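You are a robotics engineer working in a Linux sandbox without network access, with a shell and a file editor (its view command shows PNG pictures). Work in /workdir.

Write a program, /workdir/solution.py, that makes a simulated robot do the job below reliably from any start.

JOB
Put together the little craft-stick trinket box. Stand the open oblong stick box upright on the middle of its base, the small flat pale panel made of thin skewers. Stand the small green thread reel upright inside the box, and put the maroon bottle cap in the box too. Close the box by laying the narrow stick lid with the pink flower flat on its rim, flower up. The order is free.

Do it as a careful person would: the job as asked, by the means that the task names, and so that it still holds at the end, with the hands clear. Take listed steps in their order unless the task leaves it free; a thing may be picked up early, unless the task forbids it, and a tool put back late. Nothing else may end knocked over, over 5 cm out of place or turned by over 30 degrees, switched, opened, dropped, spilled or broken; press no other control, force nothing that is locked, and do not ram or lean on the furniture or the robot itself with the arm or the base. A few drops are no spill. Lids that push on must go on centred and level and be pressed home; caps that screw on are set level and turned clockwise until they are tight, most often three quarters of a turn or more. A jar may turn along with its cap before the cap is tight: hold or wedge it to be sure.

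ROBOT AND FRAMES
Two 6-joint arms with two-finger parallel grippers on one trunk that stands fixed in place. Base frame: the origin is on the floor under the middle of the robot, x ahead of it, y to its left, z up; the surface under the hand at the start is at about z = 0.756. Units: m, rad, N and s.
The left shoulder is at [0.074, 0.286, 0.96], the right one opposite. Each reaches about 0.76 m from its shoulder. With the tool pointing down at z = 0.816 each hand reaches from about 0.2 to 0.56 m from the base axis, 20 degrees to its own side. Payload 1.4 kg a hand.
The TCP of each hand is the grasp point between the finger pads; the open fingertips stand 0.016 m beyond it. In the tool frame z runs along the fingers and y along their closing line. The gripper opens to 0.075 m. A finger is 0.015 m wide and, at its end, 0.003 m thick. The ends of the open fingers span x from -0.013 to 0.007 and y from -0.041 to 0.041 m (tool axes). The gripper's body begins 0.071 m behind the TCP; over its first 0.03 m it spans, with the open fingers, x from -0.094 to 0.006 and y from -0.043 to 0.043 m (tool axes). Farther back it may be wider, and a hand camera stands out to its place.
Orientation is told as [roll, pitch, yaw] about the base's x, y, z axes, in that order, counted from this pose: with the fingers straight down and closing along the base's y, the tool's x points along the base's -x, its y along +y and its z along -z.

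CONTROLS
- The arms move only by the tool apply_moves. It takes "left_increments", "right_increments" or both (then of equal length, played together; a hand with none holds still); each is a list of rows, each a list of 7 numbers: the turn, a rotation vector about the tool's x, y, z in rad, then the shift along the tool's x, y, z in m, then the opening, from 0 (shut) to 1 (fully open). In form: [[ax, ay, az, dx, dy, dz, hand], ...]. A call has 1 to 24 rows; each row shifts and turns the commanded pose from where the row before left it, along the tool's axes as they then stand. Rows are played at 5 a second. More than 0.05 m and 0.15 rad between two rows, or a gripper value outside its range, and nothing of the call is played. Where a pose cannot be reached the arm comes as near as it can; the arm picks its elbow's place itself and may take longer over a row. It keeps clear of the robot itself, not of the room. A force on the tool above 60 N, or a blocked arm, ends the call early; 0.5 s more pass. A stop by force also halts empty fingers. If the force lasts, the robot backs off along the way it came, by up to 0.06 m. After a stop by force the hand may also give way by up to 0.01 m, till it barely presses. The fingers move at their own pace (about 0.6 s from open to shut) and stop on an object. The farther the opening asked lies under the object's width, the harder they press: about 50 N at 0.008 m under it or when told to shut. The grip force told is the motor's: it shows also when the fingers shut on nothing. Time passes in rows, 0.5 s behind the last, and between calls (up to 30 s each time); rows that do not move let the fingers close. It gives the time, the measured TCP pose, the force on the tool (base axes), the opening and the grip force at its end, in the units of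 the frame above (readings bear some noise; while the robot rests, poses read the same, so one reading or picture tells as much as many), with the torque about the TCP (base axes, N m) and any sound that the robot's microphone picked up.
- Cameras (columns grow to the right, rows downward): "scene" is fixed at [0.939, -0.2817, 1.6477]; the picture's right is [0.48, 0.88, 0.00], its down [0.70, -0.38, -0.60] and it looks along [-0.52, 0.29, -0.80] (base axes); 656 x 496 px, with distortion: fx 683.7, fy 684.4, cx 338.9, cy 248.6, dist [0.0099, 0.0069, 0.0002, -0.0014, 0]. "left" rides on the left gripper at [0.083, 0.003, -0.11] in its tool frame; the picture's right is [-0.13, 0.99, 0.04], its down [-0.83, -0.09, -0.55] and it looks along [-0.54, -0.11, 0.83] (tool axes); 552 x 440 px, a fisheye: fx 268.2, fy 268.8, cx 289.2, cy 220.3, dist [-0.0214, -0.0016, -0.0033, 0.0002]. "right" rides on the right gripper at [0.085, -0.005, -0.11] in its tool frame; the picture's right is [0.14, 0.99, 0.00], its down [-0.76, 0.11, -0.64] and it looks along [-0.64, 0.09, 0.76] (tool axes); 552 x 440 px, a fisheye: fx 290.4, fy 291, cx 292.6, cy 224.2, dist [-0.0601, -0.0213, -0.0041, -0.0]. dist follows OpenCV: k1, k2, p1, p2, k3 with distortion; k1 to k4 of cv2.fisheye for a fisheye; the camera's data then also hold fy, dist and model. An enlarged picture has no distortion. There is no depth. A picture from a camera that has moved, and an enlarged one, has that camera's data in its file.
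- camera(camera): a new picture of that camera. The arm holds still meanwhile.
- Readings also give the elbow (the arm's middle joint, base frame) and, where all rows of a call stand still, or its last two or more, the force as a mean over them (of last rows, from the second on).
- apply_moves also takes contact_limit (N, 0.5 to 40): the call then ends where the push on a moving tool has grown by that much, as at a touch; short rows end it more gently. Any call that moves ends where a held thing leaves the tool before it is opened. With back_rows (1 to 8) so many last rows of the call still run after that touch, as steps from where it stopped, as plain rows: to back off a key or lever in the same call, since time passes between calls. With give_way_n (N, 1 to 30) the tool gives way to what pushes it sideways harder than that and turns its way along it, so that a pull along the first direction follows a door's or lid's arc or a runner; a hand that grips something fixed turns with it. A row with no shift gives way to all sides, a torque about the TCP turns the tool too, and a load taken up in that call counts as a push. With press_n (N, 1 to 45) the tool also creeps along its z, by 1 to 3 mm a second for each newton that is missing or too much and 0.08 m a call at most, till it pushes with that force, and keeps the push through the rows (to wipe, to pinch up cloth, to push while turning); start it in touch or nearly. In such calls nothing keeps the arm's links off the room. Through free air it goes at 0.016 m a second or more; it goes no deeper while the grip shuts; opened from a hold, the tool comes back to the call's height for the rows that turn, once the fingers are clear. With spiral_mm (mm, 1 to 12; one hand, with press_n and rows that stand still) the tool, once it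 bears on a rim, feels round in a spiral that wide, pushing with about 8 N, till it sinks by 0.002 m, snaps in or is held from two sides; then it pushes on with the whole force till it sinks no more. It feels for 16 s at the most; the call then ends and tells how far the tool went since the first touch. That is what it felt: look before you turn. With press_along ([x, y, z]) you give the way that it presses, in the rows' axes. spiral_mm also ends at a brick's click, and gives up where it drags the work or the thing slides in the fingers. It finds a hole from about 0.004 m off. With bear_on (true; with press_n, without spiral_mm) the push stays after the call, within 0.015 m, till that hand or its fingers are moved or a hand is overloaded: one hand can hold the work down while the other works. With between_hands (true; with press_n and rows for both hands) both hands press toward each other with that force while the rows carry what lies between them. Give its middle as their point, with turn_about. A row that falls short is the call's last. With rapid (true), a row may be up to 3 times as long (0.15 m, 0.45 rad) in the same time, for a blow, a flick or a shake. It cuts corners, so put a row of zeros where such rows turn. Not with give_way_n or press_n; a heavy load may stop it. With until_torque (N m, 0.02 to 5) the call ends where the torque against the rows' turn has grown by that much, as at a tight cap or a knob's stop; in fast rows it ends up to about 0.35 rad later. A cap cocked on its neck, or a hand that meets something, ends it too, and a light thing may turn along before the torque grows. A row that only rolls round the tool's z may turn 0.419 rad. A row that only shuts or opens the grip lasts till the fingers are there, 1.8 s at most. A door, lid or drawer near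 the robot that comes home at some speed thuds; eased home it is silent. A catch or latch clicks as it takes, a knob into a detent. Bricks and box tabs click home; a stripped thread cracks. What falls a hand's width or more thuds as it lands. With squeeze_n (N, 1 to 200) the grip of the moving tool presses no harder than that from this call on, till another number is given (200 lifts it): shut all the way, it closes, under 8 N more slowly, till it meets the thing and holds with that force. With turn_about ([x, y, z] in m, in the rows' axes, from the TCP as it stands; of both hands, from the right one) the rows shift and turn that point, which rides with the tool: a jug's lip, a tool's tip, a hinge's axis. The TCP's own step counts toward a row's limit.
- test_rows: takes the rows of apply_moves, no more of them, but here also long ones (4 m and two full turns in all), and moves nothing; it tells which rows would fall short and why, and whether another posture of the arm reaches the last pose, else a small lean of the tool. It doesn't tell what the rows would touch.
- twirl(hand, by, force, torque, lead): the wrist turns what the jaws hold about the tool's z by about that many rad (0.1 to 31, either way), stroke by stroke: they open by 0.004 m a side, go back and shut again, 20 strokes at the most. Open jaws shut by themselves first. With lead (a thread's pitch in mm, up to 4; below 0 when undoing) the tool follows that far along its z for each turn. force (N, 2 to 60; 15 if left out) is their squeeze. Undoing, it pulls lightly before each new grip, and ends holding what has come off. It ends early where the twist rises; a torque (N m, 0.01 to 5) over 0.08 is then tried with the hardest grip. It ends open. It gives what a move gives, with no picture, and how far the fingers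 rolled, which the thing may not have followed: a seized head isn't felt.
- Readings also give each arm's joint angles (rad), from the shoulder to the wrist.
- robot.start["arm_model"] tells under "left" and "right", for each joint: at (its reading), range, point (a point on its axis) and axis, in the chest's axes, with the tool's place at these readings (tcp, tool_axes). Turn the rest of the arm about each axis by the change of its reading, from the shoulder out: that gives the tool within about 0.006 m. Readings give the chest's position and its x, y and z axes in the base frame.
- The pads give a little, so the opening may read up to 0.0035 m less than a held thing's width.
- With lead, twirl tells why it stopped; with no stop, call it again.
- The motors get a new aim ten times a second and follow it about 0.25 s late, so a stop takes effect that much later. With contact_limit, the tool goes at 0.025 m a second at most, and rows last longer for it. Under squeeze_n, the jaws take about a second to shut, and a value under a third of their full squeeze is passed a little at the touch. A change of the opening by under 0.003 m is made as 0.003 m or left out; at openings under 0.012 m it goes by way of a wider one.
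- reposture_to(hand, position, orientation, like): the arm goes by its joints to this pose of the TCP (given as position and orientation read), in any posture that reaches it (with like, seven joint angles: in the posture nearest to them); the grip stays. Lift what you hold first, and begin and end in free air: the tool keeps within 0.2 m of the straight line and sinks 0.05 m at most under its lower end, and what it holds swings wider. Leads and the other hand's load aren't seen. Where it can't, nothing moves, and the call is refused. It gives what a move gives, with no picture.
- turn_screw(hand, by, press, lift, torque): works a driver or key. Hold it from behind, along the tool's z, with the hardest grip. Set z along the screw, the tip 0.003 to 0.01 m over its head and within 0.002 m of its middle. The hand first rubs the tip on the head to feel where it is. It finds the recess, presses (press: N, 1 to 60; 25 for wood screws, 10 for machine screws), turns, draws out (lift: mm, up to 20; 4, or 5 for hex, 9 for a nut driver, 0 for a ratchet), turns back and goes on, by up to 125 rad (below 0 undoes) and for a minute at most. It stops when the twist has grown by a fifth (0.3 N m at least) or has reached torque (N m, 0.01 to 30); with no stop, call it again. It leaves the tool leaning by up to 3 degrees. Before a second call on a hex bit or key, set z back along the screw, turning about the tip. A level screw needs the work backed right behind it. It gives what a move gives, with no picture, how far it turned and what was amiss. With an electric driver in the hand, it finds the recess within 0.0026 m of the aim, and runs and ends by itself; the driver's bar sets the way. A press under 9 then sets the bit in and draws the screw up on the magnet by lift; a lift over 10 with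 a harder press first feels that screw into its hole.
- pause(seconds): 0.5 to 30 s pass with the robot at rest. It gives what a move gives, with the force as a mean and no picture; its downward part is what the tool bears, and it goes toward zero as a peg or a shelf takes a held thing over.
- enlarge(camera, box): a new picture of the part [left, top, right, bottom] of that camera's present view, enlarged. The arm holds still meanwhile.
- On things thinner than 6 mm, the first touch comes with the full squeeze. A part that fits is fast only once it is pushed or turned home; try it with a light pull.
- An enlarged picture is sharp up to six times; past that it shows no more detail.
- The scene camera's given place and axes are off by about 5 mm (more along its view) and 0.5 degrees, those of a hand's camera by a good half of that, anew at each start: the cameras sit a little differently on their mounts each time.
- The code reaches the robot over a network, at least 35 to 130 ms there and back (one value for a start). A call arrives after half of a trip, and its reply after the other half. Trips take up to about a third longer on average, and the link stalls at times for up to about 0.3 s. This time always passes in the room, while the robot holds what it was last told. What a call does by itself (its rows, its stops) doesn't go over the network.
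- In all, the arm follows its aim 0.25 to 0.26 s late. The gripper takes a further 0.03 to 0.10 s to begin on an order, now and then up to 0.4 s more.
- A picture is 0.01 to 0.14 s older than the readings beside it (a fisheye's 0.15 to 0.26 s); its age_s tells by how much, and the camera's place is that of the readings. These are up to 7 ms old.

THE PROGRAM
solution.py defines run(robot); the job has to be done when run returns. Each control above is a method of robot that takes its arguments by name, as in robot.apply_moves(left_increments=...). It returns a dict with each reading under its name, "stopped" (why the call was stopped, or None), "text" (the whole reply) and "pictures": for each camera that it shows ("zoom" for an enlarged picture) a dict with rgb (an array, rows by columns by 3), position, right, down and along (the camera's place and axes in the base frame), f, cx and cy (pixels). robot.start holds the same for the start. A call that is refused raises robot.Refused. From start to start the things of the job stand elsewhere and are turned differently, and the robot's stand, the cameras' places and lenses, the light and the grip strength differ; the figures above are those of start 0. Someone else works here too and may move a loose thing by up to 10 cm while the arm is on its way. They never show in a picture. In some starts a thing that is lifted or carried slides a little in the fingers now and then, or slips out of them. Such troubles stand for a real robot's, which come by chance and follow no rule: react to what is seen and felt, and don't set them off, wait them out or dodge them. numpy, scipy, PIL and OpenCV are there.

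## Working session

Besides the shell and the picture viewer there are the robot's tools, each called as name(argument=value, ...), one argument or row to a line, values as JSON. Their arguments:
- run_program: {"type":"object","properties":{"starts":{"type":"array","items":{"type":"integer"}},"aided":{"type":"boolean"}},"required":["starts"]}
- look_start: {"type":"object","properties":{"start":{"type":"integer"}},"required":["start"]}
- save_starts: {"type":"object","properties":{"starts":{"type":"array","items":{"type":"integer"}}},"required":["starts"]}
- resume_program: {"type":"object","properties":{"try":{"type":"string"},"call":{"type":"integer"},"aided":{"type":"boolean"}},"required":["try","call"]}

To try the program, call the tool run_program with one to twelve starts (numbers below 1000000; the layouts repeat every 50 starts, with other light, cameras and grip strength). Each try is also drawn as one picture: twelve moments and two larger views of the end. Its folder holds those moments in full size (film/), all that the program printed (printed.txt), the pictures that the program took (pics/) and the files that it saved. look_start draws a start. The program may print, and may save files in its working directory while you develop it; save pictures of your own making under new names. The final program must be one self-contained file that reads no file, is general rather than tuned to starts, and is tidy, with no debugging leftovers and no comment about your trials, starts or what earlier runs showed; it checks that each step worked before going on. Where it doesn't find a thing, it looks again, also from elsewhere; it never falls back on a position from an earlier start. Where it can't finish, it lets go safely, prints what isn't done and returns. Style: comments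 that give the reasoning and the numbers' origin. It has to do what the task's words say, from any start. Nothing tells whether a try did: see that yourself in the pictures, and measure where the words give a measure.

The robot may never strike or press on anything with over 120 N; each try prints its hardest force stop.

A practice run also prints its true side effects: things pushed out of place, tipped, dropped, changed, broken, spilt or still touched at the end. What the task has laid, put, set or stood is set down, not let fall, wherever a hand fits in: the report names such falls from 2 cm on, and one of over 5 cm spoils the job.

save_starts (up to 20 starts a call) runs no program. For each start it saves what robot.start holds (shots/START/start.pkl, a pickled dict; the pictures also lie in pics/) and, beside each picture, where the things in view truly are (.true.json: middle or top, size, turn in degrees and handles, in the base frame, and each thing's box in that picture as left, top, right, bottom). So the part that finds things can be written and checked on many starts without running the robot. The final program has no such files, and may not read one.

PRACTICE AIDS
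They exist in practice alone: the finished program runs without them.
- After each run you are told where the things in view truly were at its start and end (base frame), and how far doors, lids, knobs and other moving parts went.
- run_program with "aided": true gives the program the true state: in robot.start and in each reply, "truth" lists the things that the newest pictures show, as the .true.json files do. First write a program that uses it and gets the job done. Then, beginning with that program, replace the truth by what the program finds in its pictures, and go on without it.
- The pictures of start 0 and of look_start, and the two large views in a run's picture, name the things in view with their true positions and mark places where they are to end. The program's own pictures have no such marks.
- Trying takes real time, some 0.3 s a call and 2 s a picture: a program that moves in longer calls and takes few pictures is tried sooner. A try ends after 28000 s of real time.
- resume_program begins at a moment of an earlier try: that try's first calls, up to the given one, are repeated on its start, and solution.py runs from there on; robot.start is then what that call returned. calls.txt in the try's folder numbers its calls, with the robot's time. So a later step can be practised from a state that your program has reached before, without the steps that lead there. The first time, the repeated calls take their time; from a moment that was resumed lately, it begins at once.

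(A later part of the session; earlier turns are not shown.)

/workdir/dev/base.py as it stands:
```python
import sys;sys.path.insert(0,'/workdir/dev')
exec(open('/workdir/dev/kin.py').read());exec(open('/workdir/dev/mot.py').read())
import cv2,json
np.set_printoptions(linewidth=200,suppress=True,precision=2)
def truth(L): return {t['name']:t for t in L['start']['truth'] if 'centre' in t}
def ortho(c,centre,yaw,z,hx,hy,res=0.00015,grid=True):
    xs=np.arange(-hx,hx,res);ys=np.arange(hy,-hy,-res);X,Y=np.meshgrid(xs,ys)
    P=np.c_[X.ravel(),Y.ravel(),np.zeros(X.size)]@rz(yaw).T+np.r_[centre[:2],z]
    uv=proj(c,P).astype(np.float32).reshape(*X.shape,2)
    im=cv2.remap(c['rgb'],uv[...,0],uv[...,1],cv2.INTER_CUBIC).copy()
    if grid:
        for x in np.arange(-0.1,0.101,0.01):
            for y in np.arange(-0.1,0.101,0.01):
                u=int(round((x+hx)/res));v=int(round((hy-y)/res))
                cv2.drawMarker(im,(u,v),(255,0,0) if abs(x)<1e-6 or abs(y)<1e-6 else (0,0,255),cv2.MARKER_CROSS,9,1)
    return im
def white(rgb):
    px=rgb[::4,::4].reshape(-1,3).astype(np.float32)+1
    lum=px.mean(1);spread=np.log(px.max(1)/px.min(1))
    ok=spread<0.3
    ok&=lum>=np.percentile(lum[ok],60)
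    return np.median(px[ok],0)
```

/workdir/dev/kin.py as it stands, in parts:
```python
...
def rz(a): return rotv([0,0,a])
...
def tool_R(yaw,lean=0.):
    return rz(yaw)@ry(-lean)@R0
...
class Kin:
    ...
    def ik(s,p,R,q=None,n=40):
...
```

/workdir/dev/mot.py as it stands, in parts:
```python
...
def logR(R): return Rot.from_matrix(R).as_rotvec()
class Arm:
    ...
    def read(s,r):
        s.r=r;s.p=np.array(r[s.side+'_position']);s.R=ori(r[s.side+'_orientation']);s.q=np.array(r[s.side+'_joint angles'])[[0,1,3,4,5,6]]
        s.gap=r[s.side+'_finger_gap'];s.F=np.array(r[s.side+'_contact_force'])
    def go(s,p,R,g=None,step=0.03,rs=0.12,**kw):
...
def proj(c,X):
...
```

```bash
cd /workdir; cat > dev/vis0.py <<'E'
import numpy as np, cv2
from scipy.spatial import ConvexHull
from scipy.spatial.transform import Rotation
MM=0.001
def turn(v): return Rotation.from_rotvec(v).as_matrix()
def pose(R=np.eye(3),p=(0,0,0)):
    T=np.eye(4);T[:3,:3]=R;T[:3,3]=p;return T
def inv(T): return pose(T[:3,:3].T,-T[:3,:3].T@T[:3,3])
def apply(T,X): return np.asarray(X)@T[:3,:3].T+T[:3,3]
def nudge(T,d): return pose(turn(d[3:])@T[:3,:3],T[:3,3]+d[:3])
def paper_white(rgb):
    px=rgb[::4,::4].reshape(-1,3).astype(np.float32)+1
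    lum=px.mean(1);pale=(px.max(1)<1.35*px.min(1))&(lum>60)
    if pale.sum()<50: return np.full(3,220,np.float32)
    return np.median(px[pale&(lum>=np.percentile(lum[pale],60))],axis=0)
class Picture:
    def __init__(s,data):
        s.data=data;s.f=data['f']
        s.pose=pose(Rotation.from_matrix(np.c_[data['right'],data['down'],data['along']]).as_matrix(),data['position'])
        s.rgb=(data['rgb']/paper_white(data['rgb'])).astype(np.float32);s.h,s.w=s.rgb.shape[:2]
        r,g,b=np.moveaxis(s.rgb,2,0);l=s.rgb.mean(2);y=(r+g)/2-b
        s.maps=dict(yellow=y,wood=y/(l+.1),green=(g-r)/(l+.1)+0.3*(1-l),red=(r-g)/(l+.1)+0.3*(1-l),pink=(r+b/2-1.5*g)/(l+.1),dark=1-l)
    def project(s,X):
        c=s.data;x,y,z=X.T
        if c.get('model')=='fisheye':
            r=np.hypot(x,y)+1e-12;t=np.arctan2(r,z);k=t*np.polyval(np.r_[c['dist'][::-1],1],t*t)/r;x,y=x*k,y*k
        else:
            z=np.maximum(z,1e-3);x,y=x/z,y/z
            if 'dist' in c:
                k1,k2,p1,p2,k3=c['dist'];r2=x*x+y*y;k=1+r2*(k1+r2*(k2+r2*k3))
                x,y=x*k+2*p1*x*y+p2*(r2+2*x*x),y*k+p1*(r2+2*y*y)+2*p2*x*y
        return np.c_[c['cx']+c['f']*x,c['cy']+c.get('fy',c['f'])*y]
def sample(im,uv): return cv2.remap(im,uv[...,0].astype(np.float32),uv[...,1].astype(np.float32),cv2.INTER_LINEAR,borderMode=cv2.BORDER_REPLICATE)
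# edge rows: x y nx ny zfacing zaway colour
COL=['yellow','wood','green','red','pink','dark']
def line(a,b,zlo,zhi,col,n,trim=(0,0)):
    a,b=np.array(a,float),np.array(b,float);L=np.linalg.norm(b-a);t=(b-a)/L
    return [[*(a+t*s),t[1],-t[0],zlo,zhi,COL.index(col)] for s in np.linspace(trim[0],L-trim[1],n)]
def arc(c,r,zlo,zhi,col,n,a0=0,a1=360,sign=1):
    A=np.radians(np.linspace(a0,a1,n,endpoint=(a1-a0<360)))
    return [[c[0]+r*np.cos(a),c[1]+r*np.sin(a),sign*np.cos(a),sign*np.sin(a),zlo,zhi,COL.index(col)] for a in A]
def solid(P): return np.unique(ConvexHull(np.array(P,float)).equations.round(9),axis=0)
def hidden(eye,X,planes,margin=0.):
    d=(X-eye)@planes[:,:3].T;h=planes[:,:3]@eye+planes[:,3]-margin
    t=-h/np.where(np.abs(d)<1e-12,1e-12,d)
    return np.maximum(np.where(d<0,t,0).max(1),0)<np.minimum(np.where(d>=0,t,1).min(1),1)
class Shape:
    def __init__(s,edges,solids=()):
        E=np.array(edges);s.xy=E[:,:2]*MM;s.n=np.c_[E[:,2:4],np.zeros(len(E))];s.z=E[:,4:6]*MM;s.col=E[:,6].astype(int);s.solids=[solid(np.array(p)*MM) for p in solids]
    def points(s,eye):
        facing=((eye[:2]-s.xy)*s.n[:,:2]).sum(1)>0
        return np.c_[s.xy,np.where(facing,s.z[:,0],s.z[:,1])]
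def match(pic,shape,M,reach,blockers=()):
    eye=inv(M)[:3,3];P=shape.points(eye);X=apply(M,P);uv=pic.project(X)
    t=pic.project(apply(M,P+1e-4*np.cross(shape.n,[0,0,1])))-uv;t/=np.linalg.norm(t,axis=1)[:,None]+1e-12
    n=np.c_[t[:,1],-t[:,0]];n*=np.sign(((pic.project(apply(M,P+1e-4*shape.n))-uv)*n).sum(1))[:,None]
    ok=(uv>4).all(1)&(uv<[pic.w-5,pic.h-5]).all(1)&(X[:,2]>0.02)
    for pl in shape.solids: ok&=~hidden(eye,P,pl)
    for B,pl in blockers: ok&=~hidden(inv(B)[:3,3],apply(inv(B),X),pl,2*MM)
    size=np.median(np.abs(X[:,2]))/pic.f
    w=max(2,int(round(1.2*MM/size)));k=max(3,int(round(reach/size)));S=np.arange(-k-w-3,k+w+4)
    grid=uv[:,None]+S[None,:,None]*n[:,None]
    offs=[grid+a*max(1,0.4*MM/size)*t[:,None] for a in (-1,0,1)]
    F=np.zeros(grid.shape[:2],np.float32)
    for c in np.unique(shape.col):
        m=shape.col==c;F[m]=np.mean([sample(pic.maps[COL[c]],o[m]) for o in offs],0)
    C=np.mean([sample(pic.rgb,o) for o in offs],0)
    ker=np.r_[np.ones(w),0,-np.ones(w)][None]/w
    step=cv2.filter2D(F,-1,ker)
    gain=step*np.exp(-0.5*(S/(1.2*k))**2)*(np.abs(S)<=k)
    i=gain.argmax(1);rows=np.arange(len(i));strength=step[rows,i]
    i=np.clip(i,w+3,len(S)-w-4)
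    d=C[rows,i-w]-C[rows,i+w];G=np.einsum('nsc,nc->ns',C,d)
    g=np.maximum(cv2.filter2D(G,-1,np.array([[.5,1,0,-1,-.5]])),0)
    near=np.abs(np.arange(len(S))[None]-i[:,None])<=max(2,w//2+1)
    j=np.clip((g*near).argmax(1),1,len(S)-2);a,b,c=g[rows,j-1],g[rows,j],g[rows,j+1]
    off=S[j]+np.clip(0.5*(c-a)/np.maximum(2*b-a-c,1e-6),-1,1)
    wt=np.clip((strength-0.04)/0.08,0,1)*ok
    return dict(P=P,uv=uv+off[:,None]*n,n=n,w=wt,ok=ok,size=size)
def misfit(pic,m,M): return ((pic.project(apply(M,m['P']))-m['uv'])*m['n']).sum(1)*m['size']
def fit(pic,shapes,place,sigma,reaches=(5,3,2,1.2,1.2),blockers=(),x=None):
    sigma=np.array(sigma,float);x=np.zeros(len(sigma)) if x is None else x.copy()
    for reach in reaches:
        ms=[match(pic,s,M,reach*MM,blockers) for s,M in zip(shapes,place(x))]
        res=lambda x:np.concatenate([misfit(pic,m,M) for m,M in zip(ms,place(x))])
        w0=np.concatenate([m['w']/max(0.5*MM,1.5*m['size'])**2 for m in ms])
        scale=np.concatenate([np.full(len(m['w']),max(0.25*reach*MM,0.7*m['size'])) for m in ms])
        r=res(x);J=np.array([(res(x+d)-r)/1e-5 for d in np.eye(len(x))*1e-5]).T
        for it in range(4):
            w=w0/(1+(r/scale)**2)**2 if it else w0/(1+(r/scale)**2)
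            H=J.T@(J*w[:,None])+np.diag(sigma**-2)
            x=x-np.linalg.solve(H,J.T@(w*r)+x/sigma**2);r=res(x)
    q=[]
    for m,M in zip(ms,place(x)):
        m['r']=misfit(pic,m,M);good=(np.abs(m['r'])<max(0.6*MM,m['size']))&(m['w']>0.5)
        q.append((good.sum()/max(m['ok'].sum(),1),m['ok'].mean()))
    return x,np.linalg.inv(H),q,ms
def box_shape(v):
    o=v[:8].reshape(4,2);i=v[8:16].reshape(4,2);E=[]
    for k in range(4):
        z=45.3 if k%2==0 else v[16];n=22 if k%2==0 else 14;tr=(9,9) if k%2==0 else (10,10)
        E+=line(o[k],o[(k+1)%4],z-v[17],z,'yellow',n,tr)+line(i[(k+1)%4],i[k],z-v[18],z,'yellow',n,(2,2))
    return Shape(E)
BOX0=np.array([-46.8,-34.4,48,-34.8,49.1,35.2,-43.6,25.3, -38,-26,39.6,-26.4,40.5,25.8,-35.7,17.6, 43.8,0.5,0.5])
def panel_shape(v):
    o=v[:8].reshape(4,2);E=[]
    for k in range(4): E+=line(o[k],o[(k+1)%4],v[8+k],v[12+k],'wood',24,(4,4) if k%2==0 else (16,16))
    return Shape(E)
PAN0=np.array([-43.7,-53.2,35.7,-53.5,43.7,53.5,-37.9,53.2,3,4,4,4,6,6,6,6.])
def flower_points():
    c=np.array([30.4,9.6,18.6]);A=np.radians(np.arange(0,360,30))
    return [c+22*np.array([np.cos(a),0.93*np.sin(a),0.37*np.sin(a)])+[0,0,h] for a in A for h in (0,3)]
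def lid_shape(v):
    yl,yr,yl2,yr2,xl,xr=v[:6];E=[]
    E+=line((-45,-yl),(45,-yr),v[6],1.7,'wood',26,(9,9))+line((45,yr2),(-45,yl2),v[6],1.7,'wood',22,(1,1))
    for f in (-1,-1/3,1/3,1):
        E+=arc((xl,f*v[7]+(yl2-yl)/2),4.3,v[6],1.7,'wood',5,130,230)
        if f>-1: E+=arc((xr,f*v[8]+(yr2-yr)/2),4.3,v[6],1.7,'wood',5,-50,50)
    E+=line((v[9],17),(v[10],-17),2,2,'pink',12,(2,2))
    E+=arc(v[11:13],v[13],v[14],v[14],'dark',20,150,300)
    slant=[(x,y,z) for x,y in ((-36,22),(-36,12),(4,8),(4,19)) for z in (2,7)]
    return Shape(E,[flower_points(),slant])
LID0=np.array([17.6,21.9,17.6,21.9,-45.2,45.2,0.3,13.1,17.8,-42.5,-43.5,21,0,23,3.5])
def reel_shape(v): return Shape(arc((0,0),16,v[0],v[1],'green',60))
REEL0=np.array([0,20.])
def cap_shape(v): return Shape([[*e[:2],*e[2:]] for e in arc((0,0),v[2],v[0],v[1],'red',60)])
CAP0=np.array([0,12.,17.3])
def draw(pic,ms,Ms):
    im=pic.data['rgb'].copy()
    for m,M in zip(ms,Ms):
        uv=pic.project(apply(M,m['P']))
        for p,o,w,r in zip(uv,m['ok'],m['w'],m['r']):
            if o: cv2.circle(im,tuple((p*8).astype(int)),12,(0,0,255) if w>0.5 and abs(r)<max(0.6*MM,m['size']) else (255,0,0),-1,cv2.LINE_AA,3)
    return im
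E
cat > dev/t1.py <<'E'
exec(open('dev/base.py').read());exec(open('dev/vis0.py').read())
SH={'stick box':(box_shape,BOX0),'skewer panel':(panel_shape,PAN0),'flower lid':(lid_shape,LID0),'green thread reel':(reel_shape,REEL0),'maroon bottle cap':(cap_shape,CAP0)}
def true_pose(t):
    T=pose(rz(np.radians(t['yaw'])),np.r_[t['centre'][:2],t['foot_top_z'][0]])
    if t['name']=='flower lid': T=T@pose(rz(np.radians(-6)),[-0.001,-0.003,0])
    return T
def grab(pic,sh,T,tilt):
    best=None;C=inv(pic.pose)
    # brute-force start: shift in the table plane
    cand=[]
    for dx in np.arange(-32,33,2)*MM:
        for dy in np.arange(-32,33,2)*MM:
            M=C@nudge(T,np.r_[dx,dy,0,0,0,0]);P=sh.points(inv(M)[:3,3]);a=pic.project(apply(M,P-2.5*MM*sh.n))[None];b=pic.project(apply(M,P+2.5*MM*sh.n))[None]
            cand.append((sum(np.clip(sample(pic.maps[COL[c]],a)-sample(pic.maps[COL[c]],b),-.3,.3)[0][sh.col==c].sum() for c in np.unique(sh.col)),dx,dy))
    for _,dx,dy in sorted(cand)[::-1][:3]:
        T0=nudge(T,np.r_[dx,dy,0,0,0,0])
        x,cov,q,ms=fit(pic,[sh],lambda x:[C@nudge(T0,x)],[.02,.02,.02,tilt,tilt,0.1],reaches=(6,5,4,3,2,1.2,1.2))
        if best is None or q[0][0]>best[0][0]: best=(q[0],nudge(T0,x),ms,cov)
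    return best
if __name__=='__main__':
  import glob
  data=[];ims=[]
  for f in sorted(glob.glob('runs/00[57]_start*/log.pkl')):
    L=pickle.load(open(f,'rb'));TT=truth(L)
    for n,z,tilt,side in [(n,z,0.01,'scene') for n,z in L['scene'].items()]+[(h['name'],h['zoom'],0.08,h['side']) for h in L['hand']]:
        pic=Picture(z);sh=SH[n][0](SH[n][1]);T=true_pose(TT[n])
        q,To,ms,cov=grab(pic,sh,T,tilt)
        print(f[5:17],side,n[:10],np.round(q,2),(To[:3,3]-T[:3,3])*1e3,np.degrees(logR(To[:3,:3]@T[:3,:3].T)))
        data.append((n,side,z,To,q,f))
        if 'start7' in f: ims.append(cv2.resize(draw(pic,ms,[inv(pic.pose)@To]),(480,400)))
  pickle.dump(data,open('dev/fits.pkl','wb'))
  ims+=[ims[0]*0]*(12-len(ims))
  cv2.imwrite('dev/a.png',np.vstack([np.hstack(ims[i:i+4]) for i in (0,4,8)])[...,::-1])
E
time python3 dev/t1.py
```

```text
005_start0/l scene stick box [1. 1.] [ 0.7   5.71 -3.9 ] [-0.07  0.75 -0.01]
005_start0/l scene flower lid [0.71 0.76] [6.98 4.96 8.28] [ 0.16 -0.03 -0.97]
005_start0/l scene skewer pan [0.8 1. ] [ -2.86   9.95 -16.74] [ 1.03 -0.02 -0.4 ]
005_start0/l scene green thre [1. 1.] [ -2.81   7.87 -14.79] [ 0.   -0.03  0.  ]
005_start0/l scene maroon bot [0.93 1.  ] [-13.36  24.51 -40.74] [-0.09 -0.04  0.  ]
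005_start0/l right stick box [0.51 1.  ] [-35.96  23.91   8.01] [-3.11 -0.27 -1.89]
005_start0/l right flower lid [0.64 0.72] [-4.55 -1.08  1.26] [-0.67  1.21 -1.42]
005_start0/l right skewer pan [0.86 1.  ] [2.84 3.8  3.49] [ 0.45  0.33 -0.7 ]
005_start0/l left green thre [1. 1.] [  1.53 -12.87   0.18] [-0.88 -1.41 -0.  ]
005_start0/l left maroon bot [0.8 1. ] [14.47 -7.27 -3.69] [1.94 8.03 0.  ]
005_start0/l left skewer pan [0.75 1.  ] [  9.11 -15.62   6.46] [-6.16 -0.3  -5.86]
005_start10/ scene stick box [1. 1.] [-3.6  -7.16 14.92] [-0.35 -0.37 -0.04]
005_start10/ scene flower lid [0.67 0.81] [ 0.09 -7.01 20.83] [ 0.15  0.01 -1.05]
005_start10/ scene skewer pan [0.92 1.  ] [ 10.1   24.07 -22.17] [ 0.06 -1.75 -1.12]
005_start10/ scene green thre [1. 1.] [1.19 1.08 5.37] [ 0.01  0.06 -0.  ]
005_start10/ scene maroon bot [0.93 1.  ] [  8.97  23.77 -13.  ] [ 0.06  0.04 -0.  ]
005_start10/ right stick box [0.96 1.  ] [-1.14  5.38 -0.23] [-0.71 -0.27  1.63]
005_start10/ right flower lid [0.6  0.72] [ 3.64 10.   -1.04] [-0.76 -0.78 -1.7 ]
005_start10/ right skewer pan [1. 1.] [-0.14  7.26 -1.54] [0.67 0.68 1.28]
005_start10/ left green thre [1. 1.] [-0.84  4.18  5.35] [ 1.61 -0.59 -0.  ]
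005_start10/ left maroon bot [0.88 1.  ] [-3.96  1.4   7.  ] [ 2.94  1.42 -0.  ]
005_start6/l scene stick box [0.65 1.  ] [ 8.92 28.09 19.02] [-0.55  0.1   0.53]
005_start6/l scene flower lid [0.72 0.71] [ 6.81 20.75 14.76] [0.15 0.2  0.18]
005_start6/l scene skewer pan [0.91 1.  ] [ 6.05 16.21 13.21] [-0.94  0.42  0.24]
005_start6/l scene green thre [1. 1.] [4.26 8.05 6.96] [ 0.03  0.04 -0.  ]
005_start6/l scene maroon bot [0.95 1.  ] [ 4.81 10.74 11.72] [-0.01  0.02 -0.  ]
005_start6/l right stick box [0.97 1.  ] [6.12 2.32 4.25] [ 1.41 -2.6  -3.76]
005_start6/l right flower lid [0.45 0.72] [-0.73 10.01 -3.6 ] [ 1.01 -0.36 -4.85]
005_start6/l right skewer pan [1. 1.] [2.44 4.79 5.91] [ 2.86 -0.54 -3.74]
005_start6/l left green thre [1. 1.] [-2.5   2.58 -1.51] [-0.27  3.24  0.  ]
005_start6/l left maroon bot [0.68 1.  ] [ 3.01 -0.62 -8.48] [ 2.24 10.24 -0.02]
005_start7/l scene stick box [0.9 1. ] [ 4.39  3.85 10.71] [ 0.63  0.31 -0.5 ]
005_start7/l scene flower lid [0.77 0.75] [ 7.95 -3.65 19.18] [ 0.11 -0.05 -0.94]
005_start7/l scene skewer pan [0.93 1.  ] [5.1  4.35 9.35] [-0.47 -1.85 -1.08]
005_start7/l scene green thre [1. 1.] [ 1.06 11.28  2.11] [-0.01  0.04 -0.  ]
005_start7/l scene maroon bot [0.98 1.  ] [ -5.04  34.49 -13.53] [-0.04 -0.01  0.  ]
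005_start7/l right stick box [0.87 1.  ] [4.68 6.81 1.42] [ 0.37 -0.54 -2.28]
005_start7/l right flower lid [0.65 0.72] [-9.63 -2.38  1.74] [ 1.38  0.8  -3.15]
005_start7/l right skewer pan [0.88 1.  ] [-1.6  10.06  2.96] [ 1.9   0.22 -1.65]
005_start7/l left green thre [1. 1.] [ 4.78 -8.2  -1.47] [-0.45 -0.77  0.  ]
005_start7/l left maroon bot [0.92 1.  ] [ 5.04 -3.79  0.62] [ 1.36  0.29 -0.  ]
005_start7/l left skewer pan [0.94 1.  ] [  1.62 -11.84   4.73] [-0.68 -0.18 -1.62]
real	0m6.582s
user	0m6.085s
sys	0m0.360s
```

View /workdir/dev/a.png

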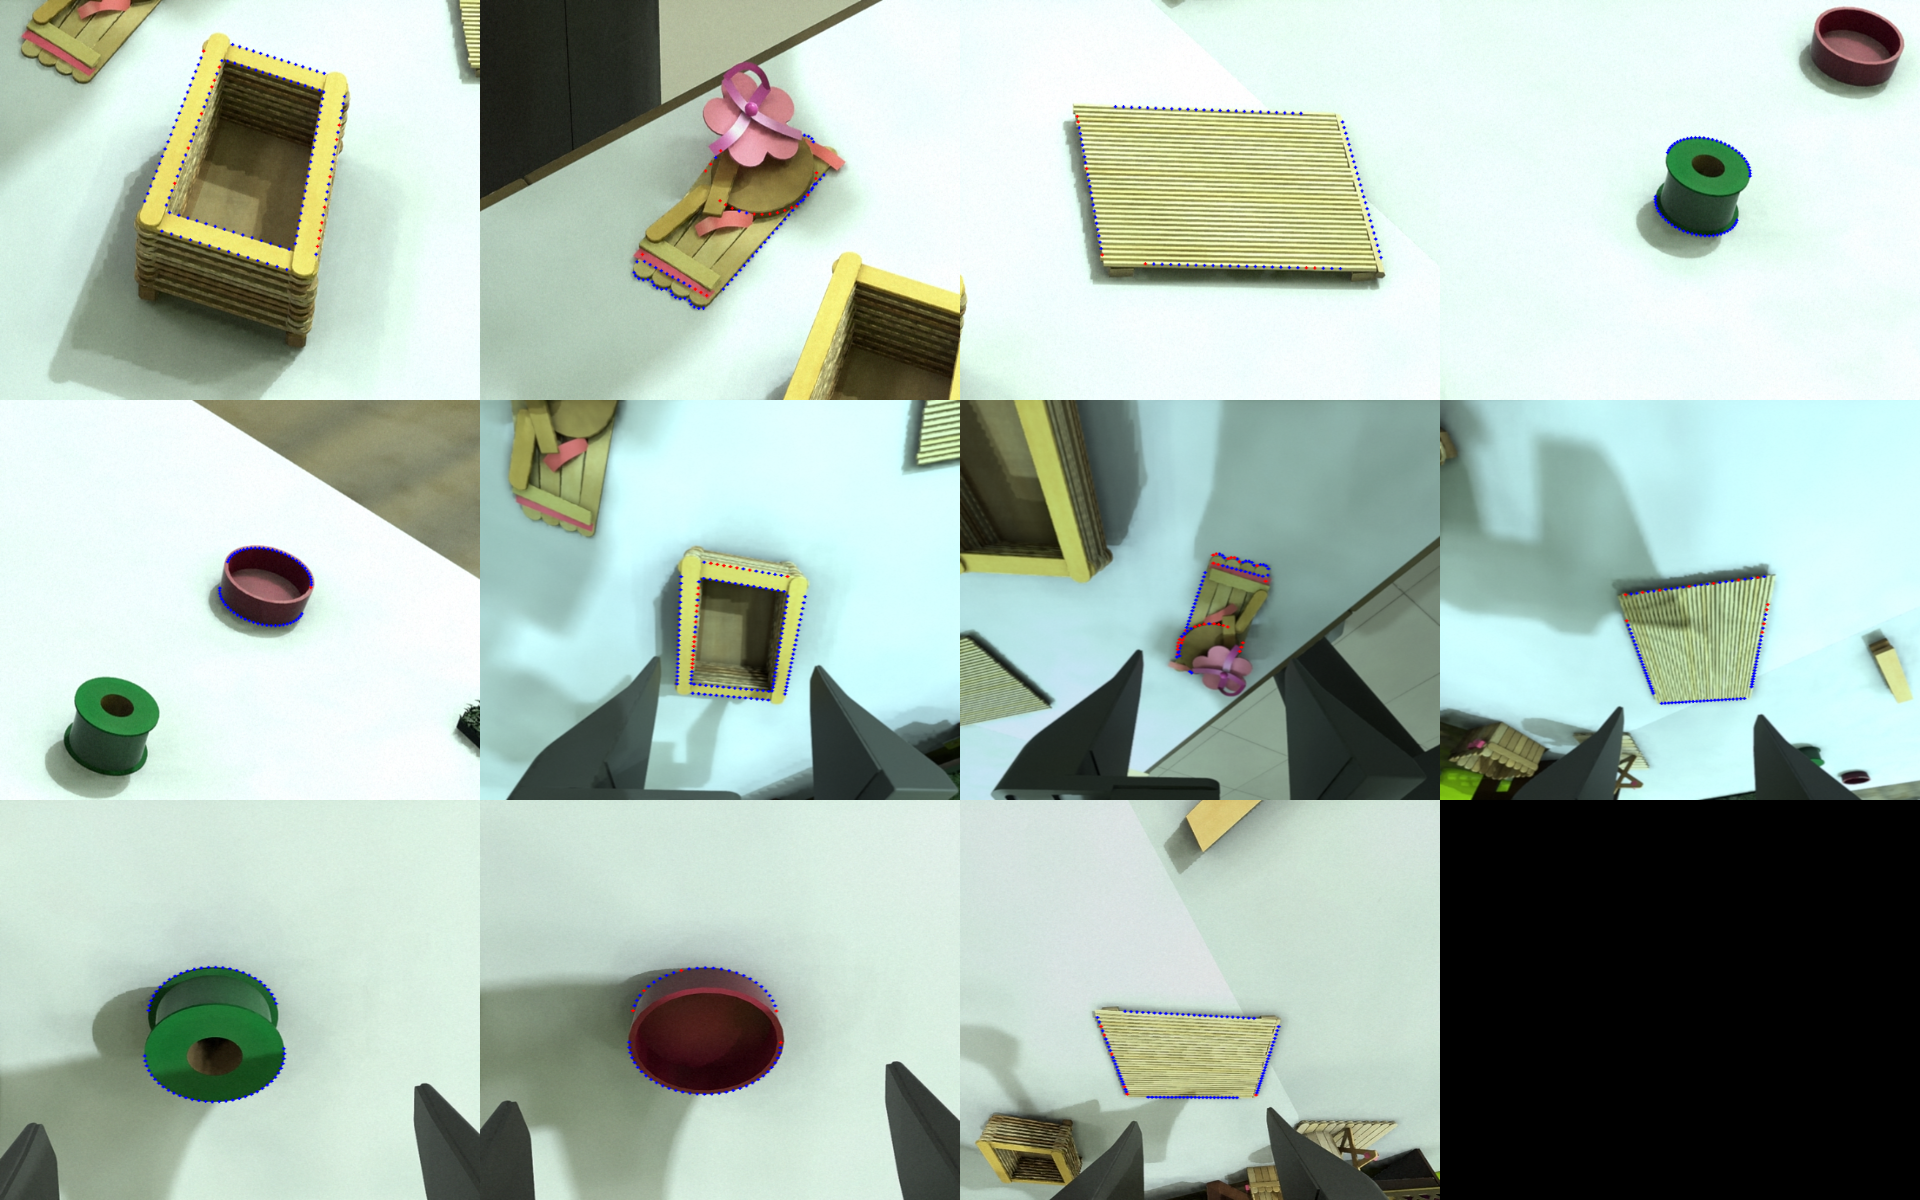

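```bash
cd /workdir; cat > dev/exp4.py <<'E'
def run(robot):
    s=robot.start;out={'start':s,'scene':{},'hand':[],'tips':[],'side':[]}
    T={t['name']:t for t in s['truth'] if 'centre' in t}
    A={k:Arm(robot,k) for k in ('left','right')}
    sc=s['pictures']['scene']
    def zoom(cam,c,pt,rad):
        u,v=proj(c,pt)[0];h=c['f']*rad/np.linalg.norm(pt-c['position']);H,W=c['rgb'].shape[:2]
        h=max(h,H/12);w=h
        r=robot.enlarge(camera=cam,box=[int(max(0,u-w)),int(max(0,v-h)),int(min(W,u+w)),int(min(H,v+h))])
        for t in r['truth']:
            if 'centre' in t: T[t['name']]=t
        return r['pictures']['zoom']
    names=['stick box','flower lid','skewer panel','green thread reel','maroon bottle cap']
    for n in names: out['scene'][n]=zoom('scene',sc,np.array(T[n]['centre']),0.075)
    rng=np.random.default_rng(int(sc['f']))
    def snap(a,i,tag,wide=True):
        h=robot.camera(camera=a.side)['pictures'][a.side]
        z=zoom(a.side,h,np.array(T[names[i]]['centre']),0.075 if i<3 else 0.045)
        out['hand'].append(dict(side=a.side,name=names[i],p=a.p,R=a.R,q=a.q,pic=h,zoom=z,truth=dict(T),tag=tag))
    for side,seq in (('right',[0,1,2,1,0]),('left',[3,4,2,0,4])):
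        a=A[side];home=a.p.copy(),a.R.copy();stairs=False
        for i in seq:
          for rep in range(3):
            t=T[names[i]];c=np.array(t['centre']);top=t['foot_top_z'][1]
            p=np.r_[c[:2],max(top+0.04,t['foot_top_z'][0]+0.088)]
            sh=a.kin.pt[0];rad=np.arctan2(*(p-sh)[1::-1]);ok=False
            for k in range(30):
                R=tool_R(rad+rng.uniform(-1.6,1.6),rng.choice([0,0,0.2,0.35,0.5]));q,ok=a.kin.ik(p+[0,0,0.02],R,a.q)
                ok=ok and q[2]>0.6
                if ok: break
            if not ok: continue
            a.go(np.r_[a.cp[:2],max(a.cp[2],0.88)],a.cR);a.go((a.cp+np.r_[p[:2],0.88])/2,tool_R(rad,0.3));a.go(np.r_[p[:2],0.87],R);a.go(p,R)
            snap(a,i,'pose')
            if i==0 and not stairs:
                stairs=True
                for d in ([0,6,0],[0,12,0],[0,6,0],[0,0,0],[0,-6,0],[0,0,0],[10,0,0],[0,0,0],[0,0,15],[0,0,0]):
                    a.go(p+np.array(d)*1e-3,R);snap(a,i,'stair')
        a.go(np.r_[a.cp[:2],0.89],a.cR)
        # fingers over bare paper
        p=np.array([0.45,-0.36 if side=='right' else 0.36,0.87]);a.go(p,tool_R(0,0))
        for g in (1,0.5,0):
            a.go(p,a.cR,g);a.go(p,a.cR,g);h=robot.camera(camera=side)['pictures'][side]
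            out['tips'].append(dict(side=side,gap=a.gap,p=a.p,R=a.R,zoom=zoom(side,h,a.p,0.055)))
        a.go(*home,1)
    out['trace']={k:a.trace for k,a in A.items()}
    pickle.dump(out,open('log.pkl','wb'))
E
cat dev/kin.py dev/mot.py dev/exp4.py > solution.py
```

```text
(no output)
```

run_program(
  starts=[8,12,19],
  aided=true,
)

```text
start 8: the program ran to its end; ended at 205 s after 275 calls; force stops 0; side effects: none; picture: runs/007_start8/film.png
truly, at the start (base frame, m): stick box middle [0.492, -0.031, 0.78], turned 8.0 degrees; middle of the skewer panel, across the skewers top [0.5, 0.082, 0.765], turned -81.0 degrees; green thread reel middle [0.515, 0.272, 0.768], turned 75.0 degrees; stick box top [0.493, -0.033, 0.767], turned 12.0 degrees; maroon bottle cap middle [0.475, 0.33, 0.764], turned 24.0 degrees; flower lid middle [0.344, -0.008, 0.771], turned -76.0 degrees; peg lever middle [0.347, 0.242, 0.768], turned to -0.0 degrees (shut 0.0, open 16.0); clamping peg middle [0.346, 0.249, 0.761], turned -84.0 degrees; skewer panel middle [0.5, 0.082, 0.761], turned -81.0 degrees; pen stand with a star middle [0.642, 0.213, 0.799], turned -136.0 degrees
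truly, at the end (base frame, m): stick box middle [0.492, -0.031, 0.78], turned 8.0 degrees; middle of the skewer panel, across the skewers top [0.5, 0.082, 0.765], turned -81.0 degrees; green thread reel middle [0.515, 0.272, 0.768], turned 75.0 degrees; stick box top [0.493, -0.033, 0.767], turned 12.0 degrees; maroon bottle cap middle [0.475, 0.33, 0.764], turned 24.0 degrees; flower lid middle [0.344, -0.008, 0.771], turned -76.0 degrees; peg lever middle [0.347, 0.242, 0.768], turned to -0.0 degrees (shut 0.0, open 16.0); clamping peg middle [0.346, 0.249, 0.761], turned -84.0 degrees; skewer panel middle [0.5, 0.082, 0.761], turned -81.0 degrees; pen stand with a star middle [0.642, 0.213, 0.799], turned -136.0 degrees
truly, parts that move: peg lever turns from 0 (shut) to 16 (open) degrees: -0 at the start, -0 to -0 on the way, -0 at the end
STOP stopped in row 2 (right hand): the arm was blocked (arm near the robot's body); the commanded pose is now the measured one

start 12: the program ran to its end; ended at 212 s after 257 calls; force stops 0; side effects: none; picture: runs/007_start12/film.png
truly, at the start (base frame, m): stick box middle [0.519, -0.017, 0.792], turned 49.0 degrees; middle of the skewer panel, across the skewers top [0.528, 0.133, 0.777], turned -94.0 degrees; green thread reel middle [0.479, 0.33, 0.78], turned -138.0 degrees; stick box top [0.522, -0.018, 0.779], turned 53.0 degrees; maroon bottle cap middle [0.336, 0.381, 0.776], turned -70.0 degrees; flower lid middle [0.403, 0.019, 0.783], turned -83.0 degrees; peg lever middle [0.41, 0.212, 0.781], turned to -0.0 degrees (shut 0.0, open 16.0); clamping peg middle [0.409, 0.218, 0.773], turned -85.0 degrees; skewer panel middle [0.528, 0.133, 0.773], turned -94.0 degrees
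truly, at the end (base frame, m): stick box middle [0.519, -0.017, 0.792], turned 49.0 degrees; middle of the skewer panel, across the skewers top [0.528, 0.133, 0.777], turned -94.0 degrees; green thread reel middle [0.479, 0.33, 0.78], turned -138.0 degrees; stick box top [0.522, -0.018, 0.779], turned 53.0 degrees; maroon bottle cap middle [0.336, 0.381, 0.776], turned -70.0 degrees; flower lid middle [0.403, 0.019, 0.783], turned -83.0 degrees; peg lever middle [0.41, 0.212, 0.781], turned to -0.0 degrees (shut 0.0, open 16.0); clamping peg middle [0.409, 0.218, 0.773], turned -85.0 degrees; skewer panel middle [0.528, 0.133, 0.773], turned -94.0 degrees
truly, parts that move: peg lever turns from 0 (shut) to 16 (open) degrees: -0 at the start, -0 to -0 on the way, -0 at the end

start 19: the program ran to its end; ended at 184 s after 209 calls; force stops 0; side effects: none; picture: runs/007_start19/film.png
truly, at the start (base frame, m): stick box middle [0.473, -0.152, 0.78], turned -21.0 degrees; middle of the skewer panel, across the skewers top [0.523, 0.16, 0.764], turned -15.0 degrees; green thread reel middle [0.4, 0.302, 0.767], turned -80.0 degrees; stick box top [0.472, -0.155, 0.766], turned -16.0 degrees; maroon bottle cap middle [0.366, 0.365, 0.763], turned 132.0 degrees; flower lid middle [0.407, -0.037, 0.77], turned -139.0 degrees; peg lever middle [0.434, 0.201, 0.768], turned to -0.0 degrees (shut 0.0, open 16.0); clamping peg middle [0.433, 0.208, 0.76], turned -85.0 degrees; skewer panel middle [0.523, 0.16, 0.761], turned -15.0 degrees
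truly, at the end (base frame, m): stick box middle [0.473, -0.152, 0.78], turned -21.0 degrees; middle of the skewer panel, across the skewers top [0.523, 0.16, 0.764], turned -15.0 degrees; green thread reel middle [0.4, 0.302, 0.767], turned -80.0 degrees; stick box top [0.472, -0.155, 0.766], turned -16.0 degrees; maroon bottle cap middle [0.366, 0.365, 0.763], turned 132.0 degrees; flower lid middle [0.407, -0.037, 0.77], turned -139.0 degrees; peg lever middle [0.434, 0.201, 0.768], turned to -0.0 degrees (shut 0.0, open 16.0); clamping peg middle [0.433, 0.208, 0.76], turned -85.0 degrees; skewer panel middle [0.523, 0.16, 0.761], turned -15.0 degrees
truly, parts that move: peg lever turns from 0 (shut) to 16 (open) degrees: -0 at the start, -0 to -0 on the way, -0 at the end
```

```bash
cd /workdir; cat > dev/ba.py <<'E'
exec(open('dev/t1.py').read().split("if __name__")[0])
import glob
def cap_shape(v):
    E=arc((0,0),v[2],v[0],v[0],'red',60);F=arc((0,0),v[3],v[1],v[1],'red',60)
    return Round(v[2],v[0],v[3],v[1],'red')
class Round(Shape):
    def __init__(s,r0,z0,r1,z1,col):
        super().__init__(arc((0,0),r1,z0,z1,col,60));s.r=np.array([r0,r1])*MM
    def points(s,eye):
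        side=s.n@eye-s.r[0]-(s.r[1]-s.r[0])*eye[2]/s.z[0,1]>0
        return np.where(side[:,None],s.n*s.r[0]+[0,0,s.z[0,0]],s.n*s.r[1]+[0,0,s.z[0,1]])
SH['maroon bottle cap']=(cap_shape,np.array([0,12,16.,17.]))
SH['green thread reel']=(lambda v:Round(v[2],v[0],v[3],v[1],'green'),np.array([0,20,16.,16.]))
if __name__=='__main__':
  data={n:[] for n in SH}
  for f in sorted(glob.glob('runs/00[57]_start*/log.pkl')):
    L=pickle.load(open(f,'rb'));TT=truth(L)
    for n,z,tilt,side,h in [(n,z,0.01,'scene',None) for n,z in L['scene'].items()]+[(h['name'],h['zoom'],0.08,h['side'],h) for h in L['hand']]:
        pic=Picture(z);sh=SH[n][0](SH[n][1]);T=true_pose(h['truth'][n] if h and 'truth' in h else TT[n])
        q,To,ms,cov=grab(pic,sh,T,tilt)
        data[n].append(dict(z=z,To=To,T=T,q=q,side=side,f=f,h=h,tilt=tilt))
  out={}
  for n,D in data.items():
    mk,v0=SH[n];v=v0.copy();D2=[d for d in D if d['q'][0]>0.5 and not (d['h'] and d['h'].get('tag')=='stair')]
    for d in D2: d['pic']=Picture(d['z'])
    for it in range(6):
        H=np.eye(len(v))/0.7**2;g=(v-v0)/0.7**2;sh=mk(v);shs=[mk(v+e*1e-2) for e in np.eye(len(v))];qs=[]
        for d in D2:
            pic=d['pic'];C=inv(pic.pose);sig=np.array([.015,.015,.015,d['tilt']*.5,d['tilt']*.5,.1])
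            x0=np.r_[d['To'][:3,3]-d['T'][:3,3],logR(d['To'][:3,:3]@d['T'][:3,:3].T)]
            x,cov,q,ms=fit(pic,[sh],lambda x:[C@nudge(d['T'],x)],sig,reaches=(2,1.2),x=x0);d['To']=nudge(d['T'],x);m=ms[0];qs.append(q[0][0])
            M=C@d['To'];r=m['r'];eye=inv(M)[:3,3]
            Jp=np.array([(misfit(pic,m,C@nudge(d['T'],x+e))-r)/1e-5 for e in np.eye(6)*1e-5]).T
            Js=np.array([(misfit(pic,dict(m,P=s2.points(eye)),M)-r)/1e-2 for s2 in shs]).T;Js[np.abs(Js)>5e-3]=0
            w=m['w']/(0.5*MM)**2/(1+(r/(0.6*MM))**2)**2
            A=Jp.T@(Jp*w[:,None])+np.diag(sig**-2);B=Jp.T@(Js*w[:,None]);gp=Jp.T@(w*r)+x/sig**2
            H+=Js.T@(Js*w[:,None])-B.T@np.linalg.solve(A,B);g+=Js.T@(w*r)-B.T@np.linalg.solve(A,gp)
        v=v-np.linalg.solve(H,g)
    print(n,len(D),len(D2),np.round(v,1).tolist(),'q',np.percentile(qs,[10,50,90]))
    for side in ('scene','hand'):
        e=np.array([np.r_[(d['To'][:3,3]-d['T'][:3,3])*1e3,(d['To'][:3,3]-d['T'][:3,3])@d['z']['along']*1e3,np.degrees(logR(d['To'][:3,:3]@d['T'][:3,:3].T))] for d in D2 if (d['side']=='scene')==(side=='scene')]);print('   ',side,e.mean(0),e.std(0))
    out[n]=v
    for d in D2: del d['pic']
  pickle.dump((out,data),open('dev/ba.pkl','wb'))
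E
time python3 dev/ba.py
```

```text
stick box 85 35 [-47.3, -34.3, 48.2, -34.8, 49.5, 35.4, -44.2, 25.1, -38.3, -25.8, 40.0, -26.2, 40.9, 25.8, -36.0, 17.4, 43.8, 1.4, 0.4] q [0.82 0.89 0.97]
    scene [ 1.18  3.91  6.64 -6.26 -0.13 -0.    0.2 ] [6.37 7.37 5.59 9.45 0.07 0.1  0.52]
    hand [-1.99  2.95  3.74 -3.31 -0.45 -0.33  0.32] [4.89 7.24 3.56 7.25 1.27 1.73 1.3 ]
skewer panel 25 25 [-43.2, -53.1, 35.5, -54.0, 43.3, 53.5, -37.9, 53.7, 2.7, 4.8, 3.7, 4.5, 5.6, 6.3, 6.3, 5.2] q [0.82 0.96 1.  ]
    scene [ 1.88  6.5   2.55 -0.74 -0.02 -0.11  0.13] [ 6.56  9.64 11.12 15.57  0.13  0.12  0.52]
    hand [ 0.32 -0.51  2.69  1.83 -1.    0.33 -0.06] [6.27 7.06 2.71 5.44 1.71 1.46 1.97]
flower lid 29 28 [17.5, 23.0, 17.9, 22.2, -44.6, 46.5, 0.1, 13.3, 18.3, -42.5, -44.9, 20.4, 0.6, 24.1, 3.8] q [0.72 0.79 0.89]
    scene [ 3.07  1.38  8.35 -7.82  0.03  0.02  0.16] [4.65 5.27 4.93 4.93 0.06 0.02 0.46]
    hand [ 1.86  4.86  6.3  -3.5   0.54 -0.42  0.63] [5.65 6.94 4.04 6.78 0.85 0.83 1.12]
green thread reel 20 20 [0.1, 19.9, 15.9, 16.0] q [1. 1. 1.]
    scene [-0.19  1.89  2.35 -0.82 -0.    0.01  0.  ] [5.26 6.67 6.42 8.47 0.02 0.01 0.  ]
    hand [-0.54 -3.07 -0.16  1.02 -0.62  0.51 -0.  ] [3.51 4.14 2.51 3.17 0.75 1.05 0.  ]
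maroon bottle cap 29 29 [0.4, 11.7, 16.6, 17.5] q [0.64 0.9  0.98]
    scene [ 3.82  5.24  7.05 -5.85 -0.01  0.01  0.  ] [ 7.98  9.13 13.71 16.89  0.02  0.02  0.  ]
    hand [ 2.36 -2.32 -0.92  2.87 -0.62  0.6  -0.  ] [5.53 4.   7.58 8.8  0.86 0.96 0.01]
real	0m28.403s
user	0m27.435s
sys	0m1.057s
```

```bash
cd /workdir; python3 - <<'E'
exec(open('dev/ba.py').read().split("if __name__")[0])
V,data=pickle.load(open('dev/ba.pkl','rb'))
D=[d for d in data['maroon bottle cap'] if d['side']!='scene']
ims=[]
for d in D[::4][:4]:
    ims.append(ortho(d['z'],d['To'][:3,3],logR(d['T'][:3,:3])[2],0,0.024,0.024,res=0.0001,grid=False)*0)
    pic=Picture(d['z']);X,Y=np.meshgrid(np.arange(-.024,.024,1e-4),np.arange(.024,-.024,-1e-4))
    uv=pic.project(apply(inv(pic.pose)@d['To'],np.c_[X.ravel(),Y.ravel(),np.full(X.size,0.0117)])).reshape(*X.shape,2)
    im=sample(d['z']['rgb'],uv);cv2.circle(im,(240,240),175,(0,255,0),1);ims[-1]=cv2.resize(im,(480,480))
L=pickle.load(open('runs/007_start12/log.pkl','rb'))
t=[cv2.resize(x['zoom']['rgb'],(480,480)) for x in L['tips']]
print([x['gap'] for x in L['tips']])
cv2.imwrite('dev/a.png',np.vstack([np.hstack(ims),np.hstack([t[0],t[1],t[2],t[3]])])[...,::-1])
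np.set_printoptions(precision=1)
for f in ('start12',):
  for side in ('right','left'):
    for n in ('stick box','green thread reel','skewer panel'):
      for d in data[n]:
        if f in d['f'] and d['side']==side and d['q'][0]>0.7:
            h=d['h'];C=d['T']@inv(d['To']);Tt=C@pose(h['R'],h['p'])
            print(side,n[:6],h['tag'],np.round(h['q'],2).tolist(),'dp',(Tt[:3,3]-h['p'])*1e3,'dR',np.degrees(logR(C[:3,:3])),'tool',np.degrees(h['R'].T@logR(C[:3,:3])))
E
```

```text
Traceback (most recent call last):
  File "<stdin>", line 1, in <module>
  File "<string>", line 1
    exec(open('dev/t1.py').read().split("
                                        ^
SyntaxError: unterminated string literal (detected at line 1)
```

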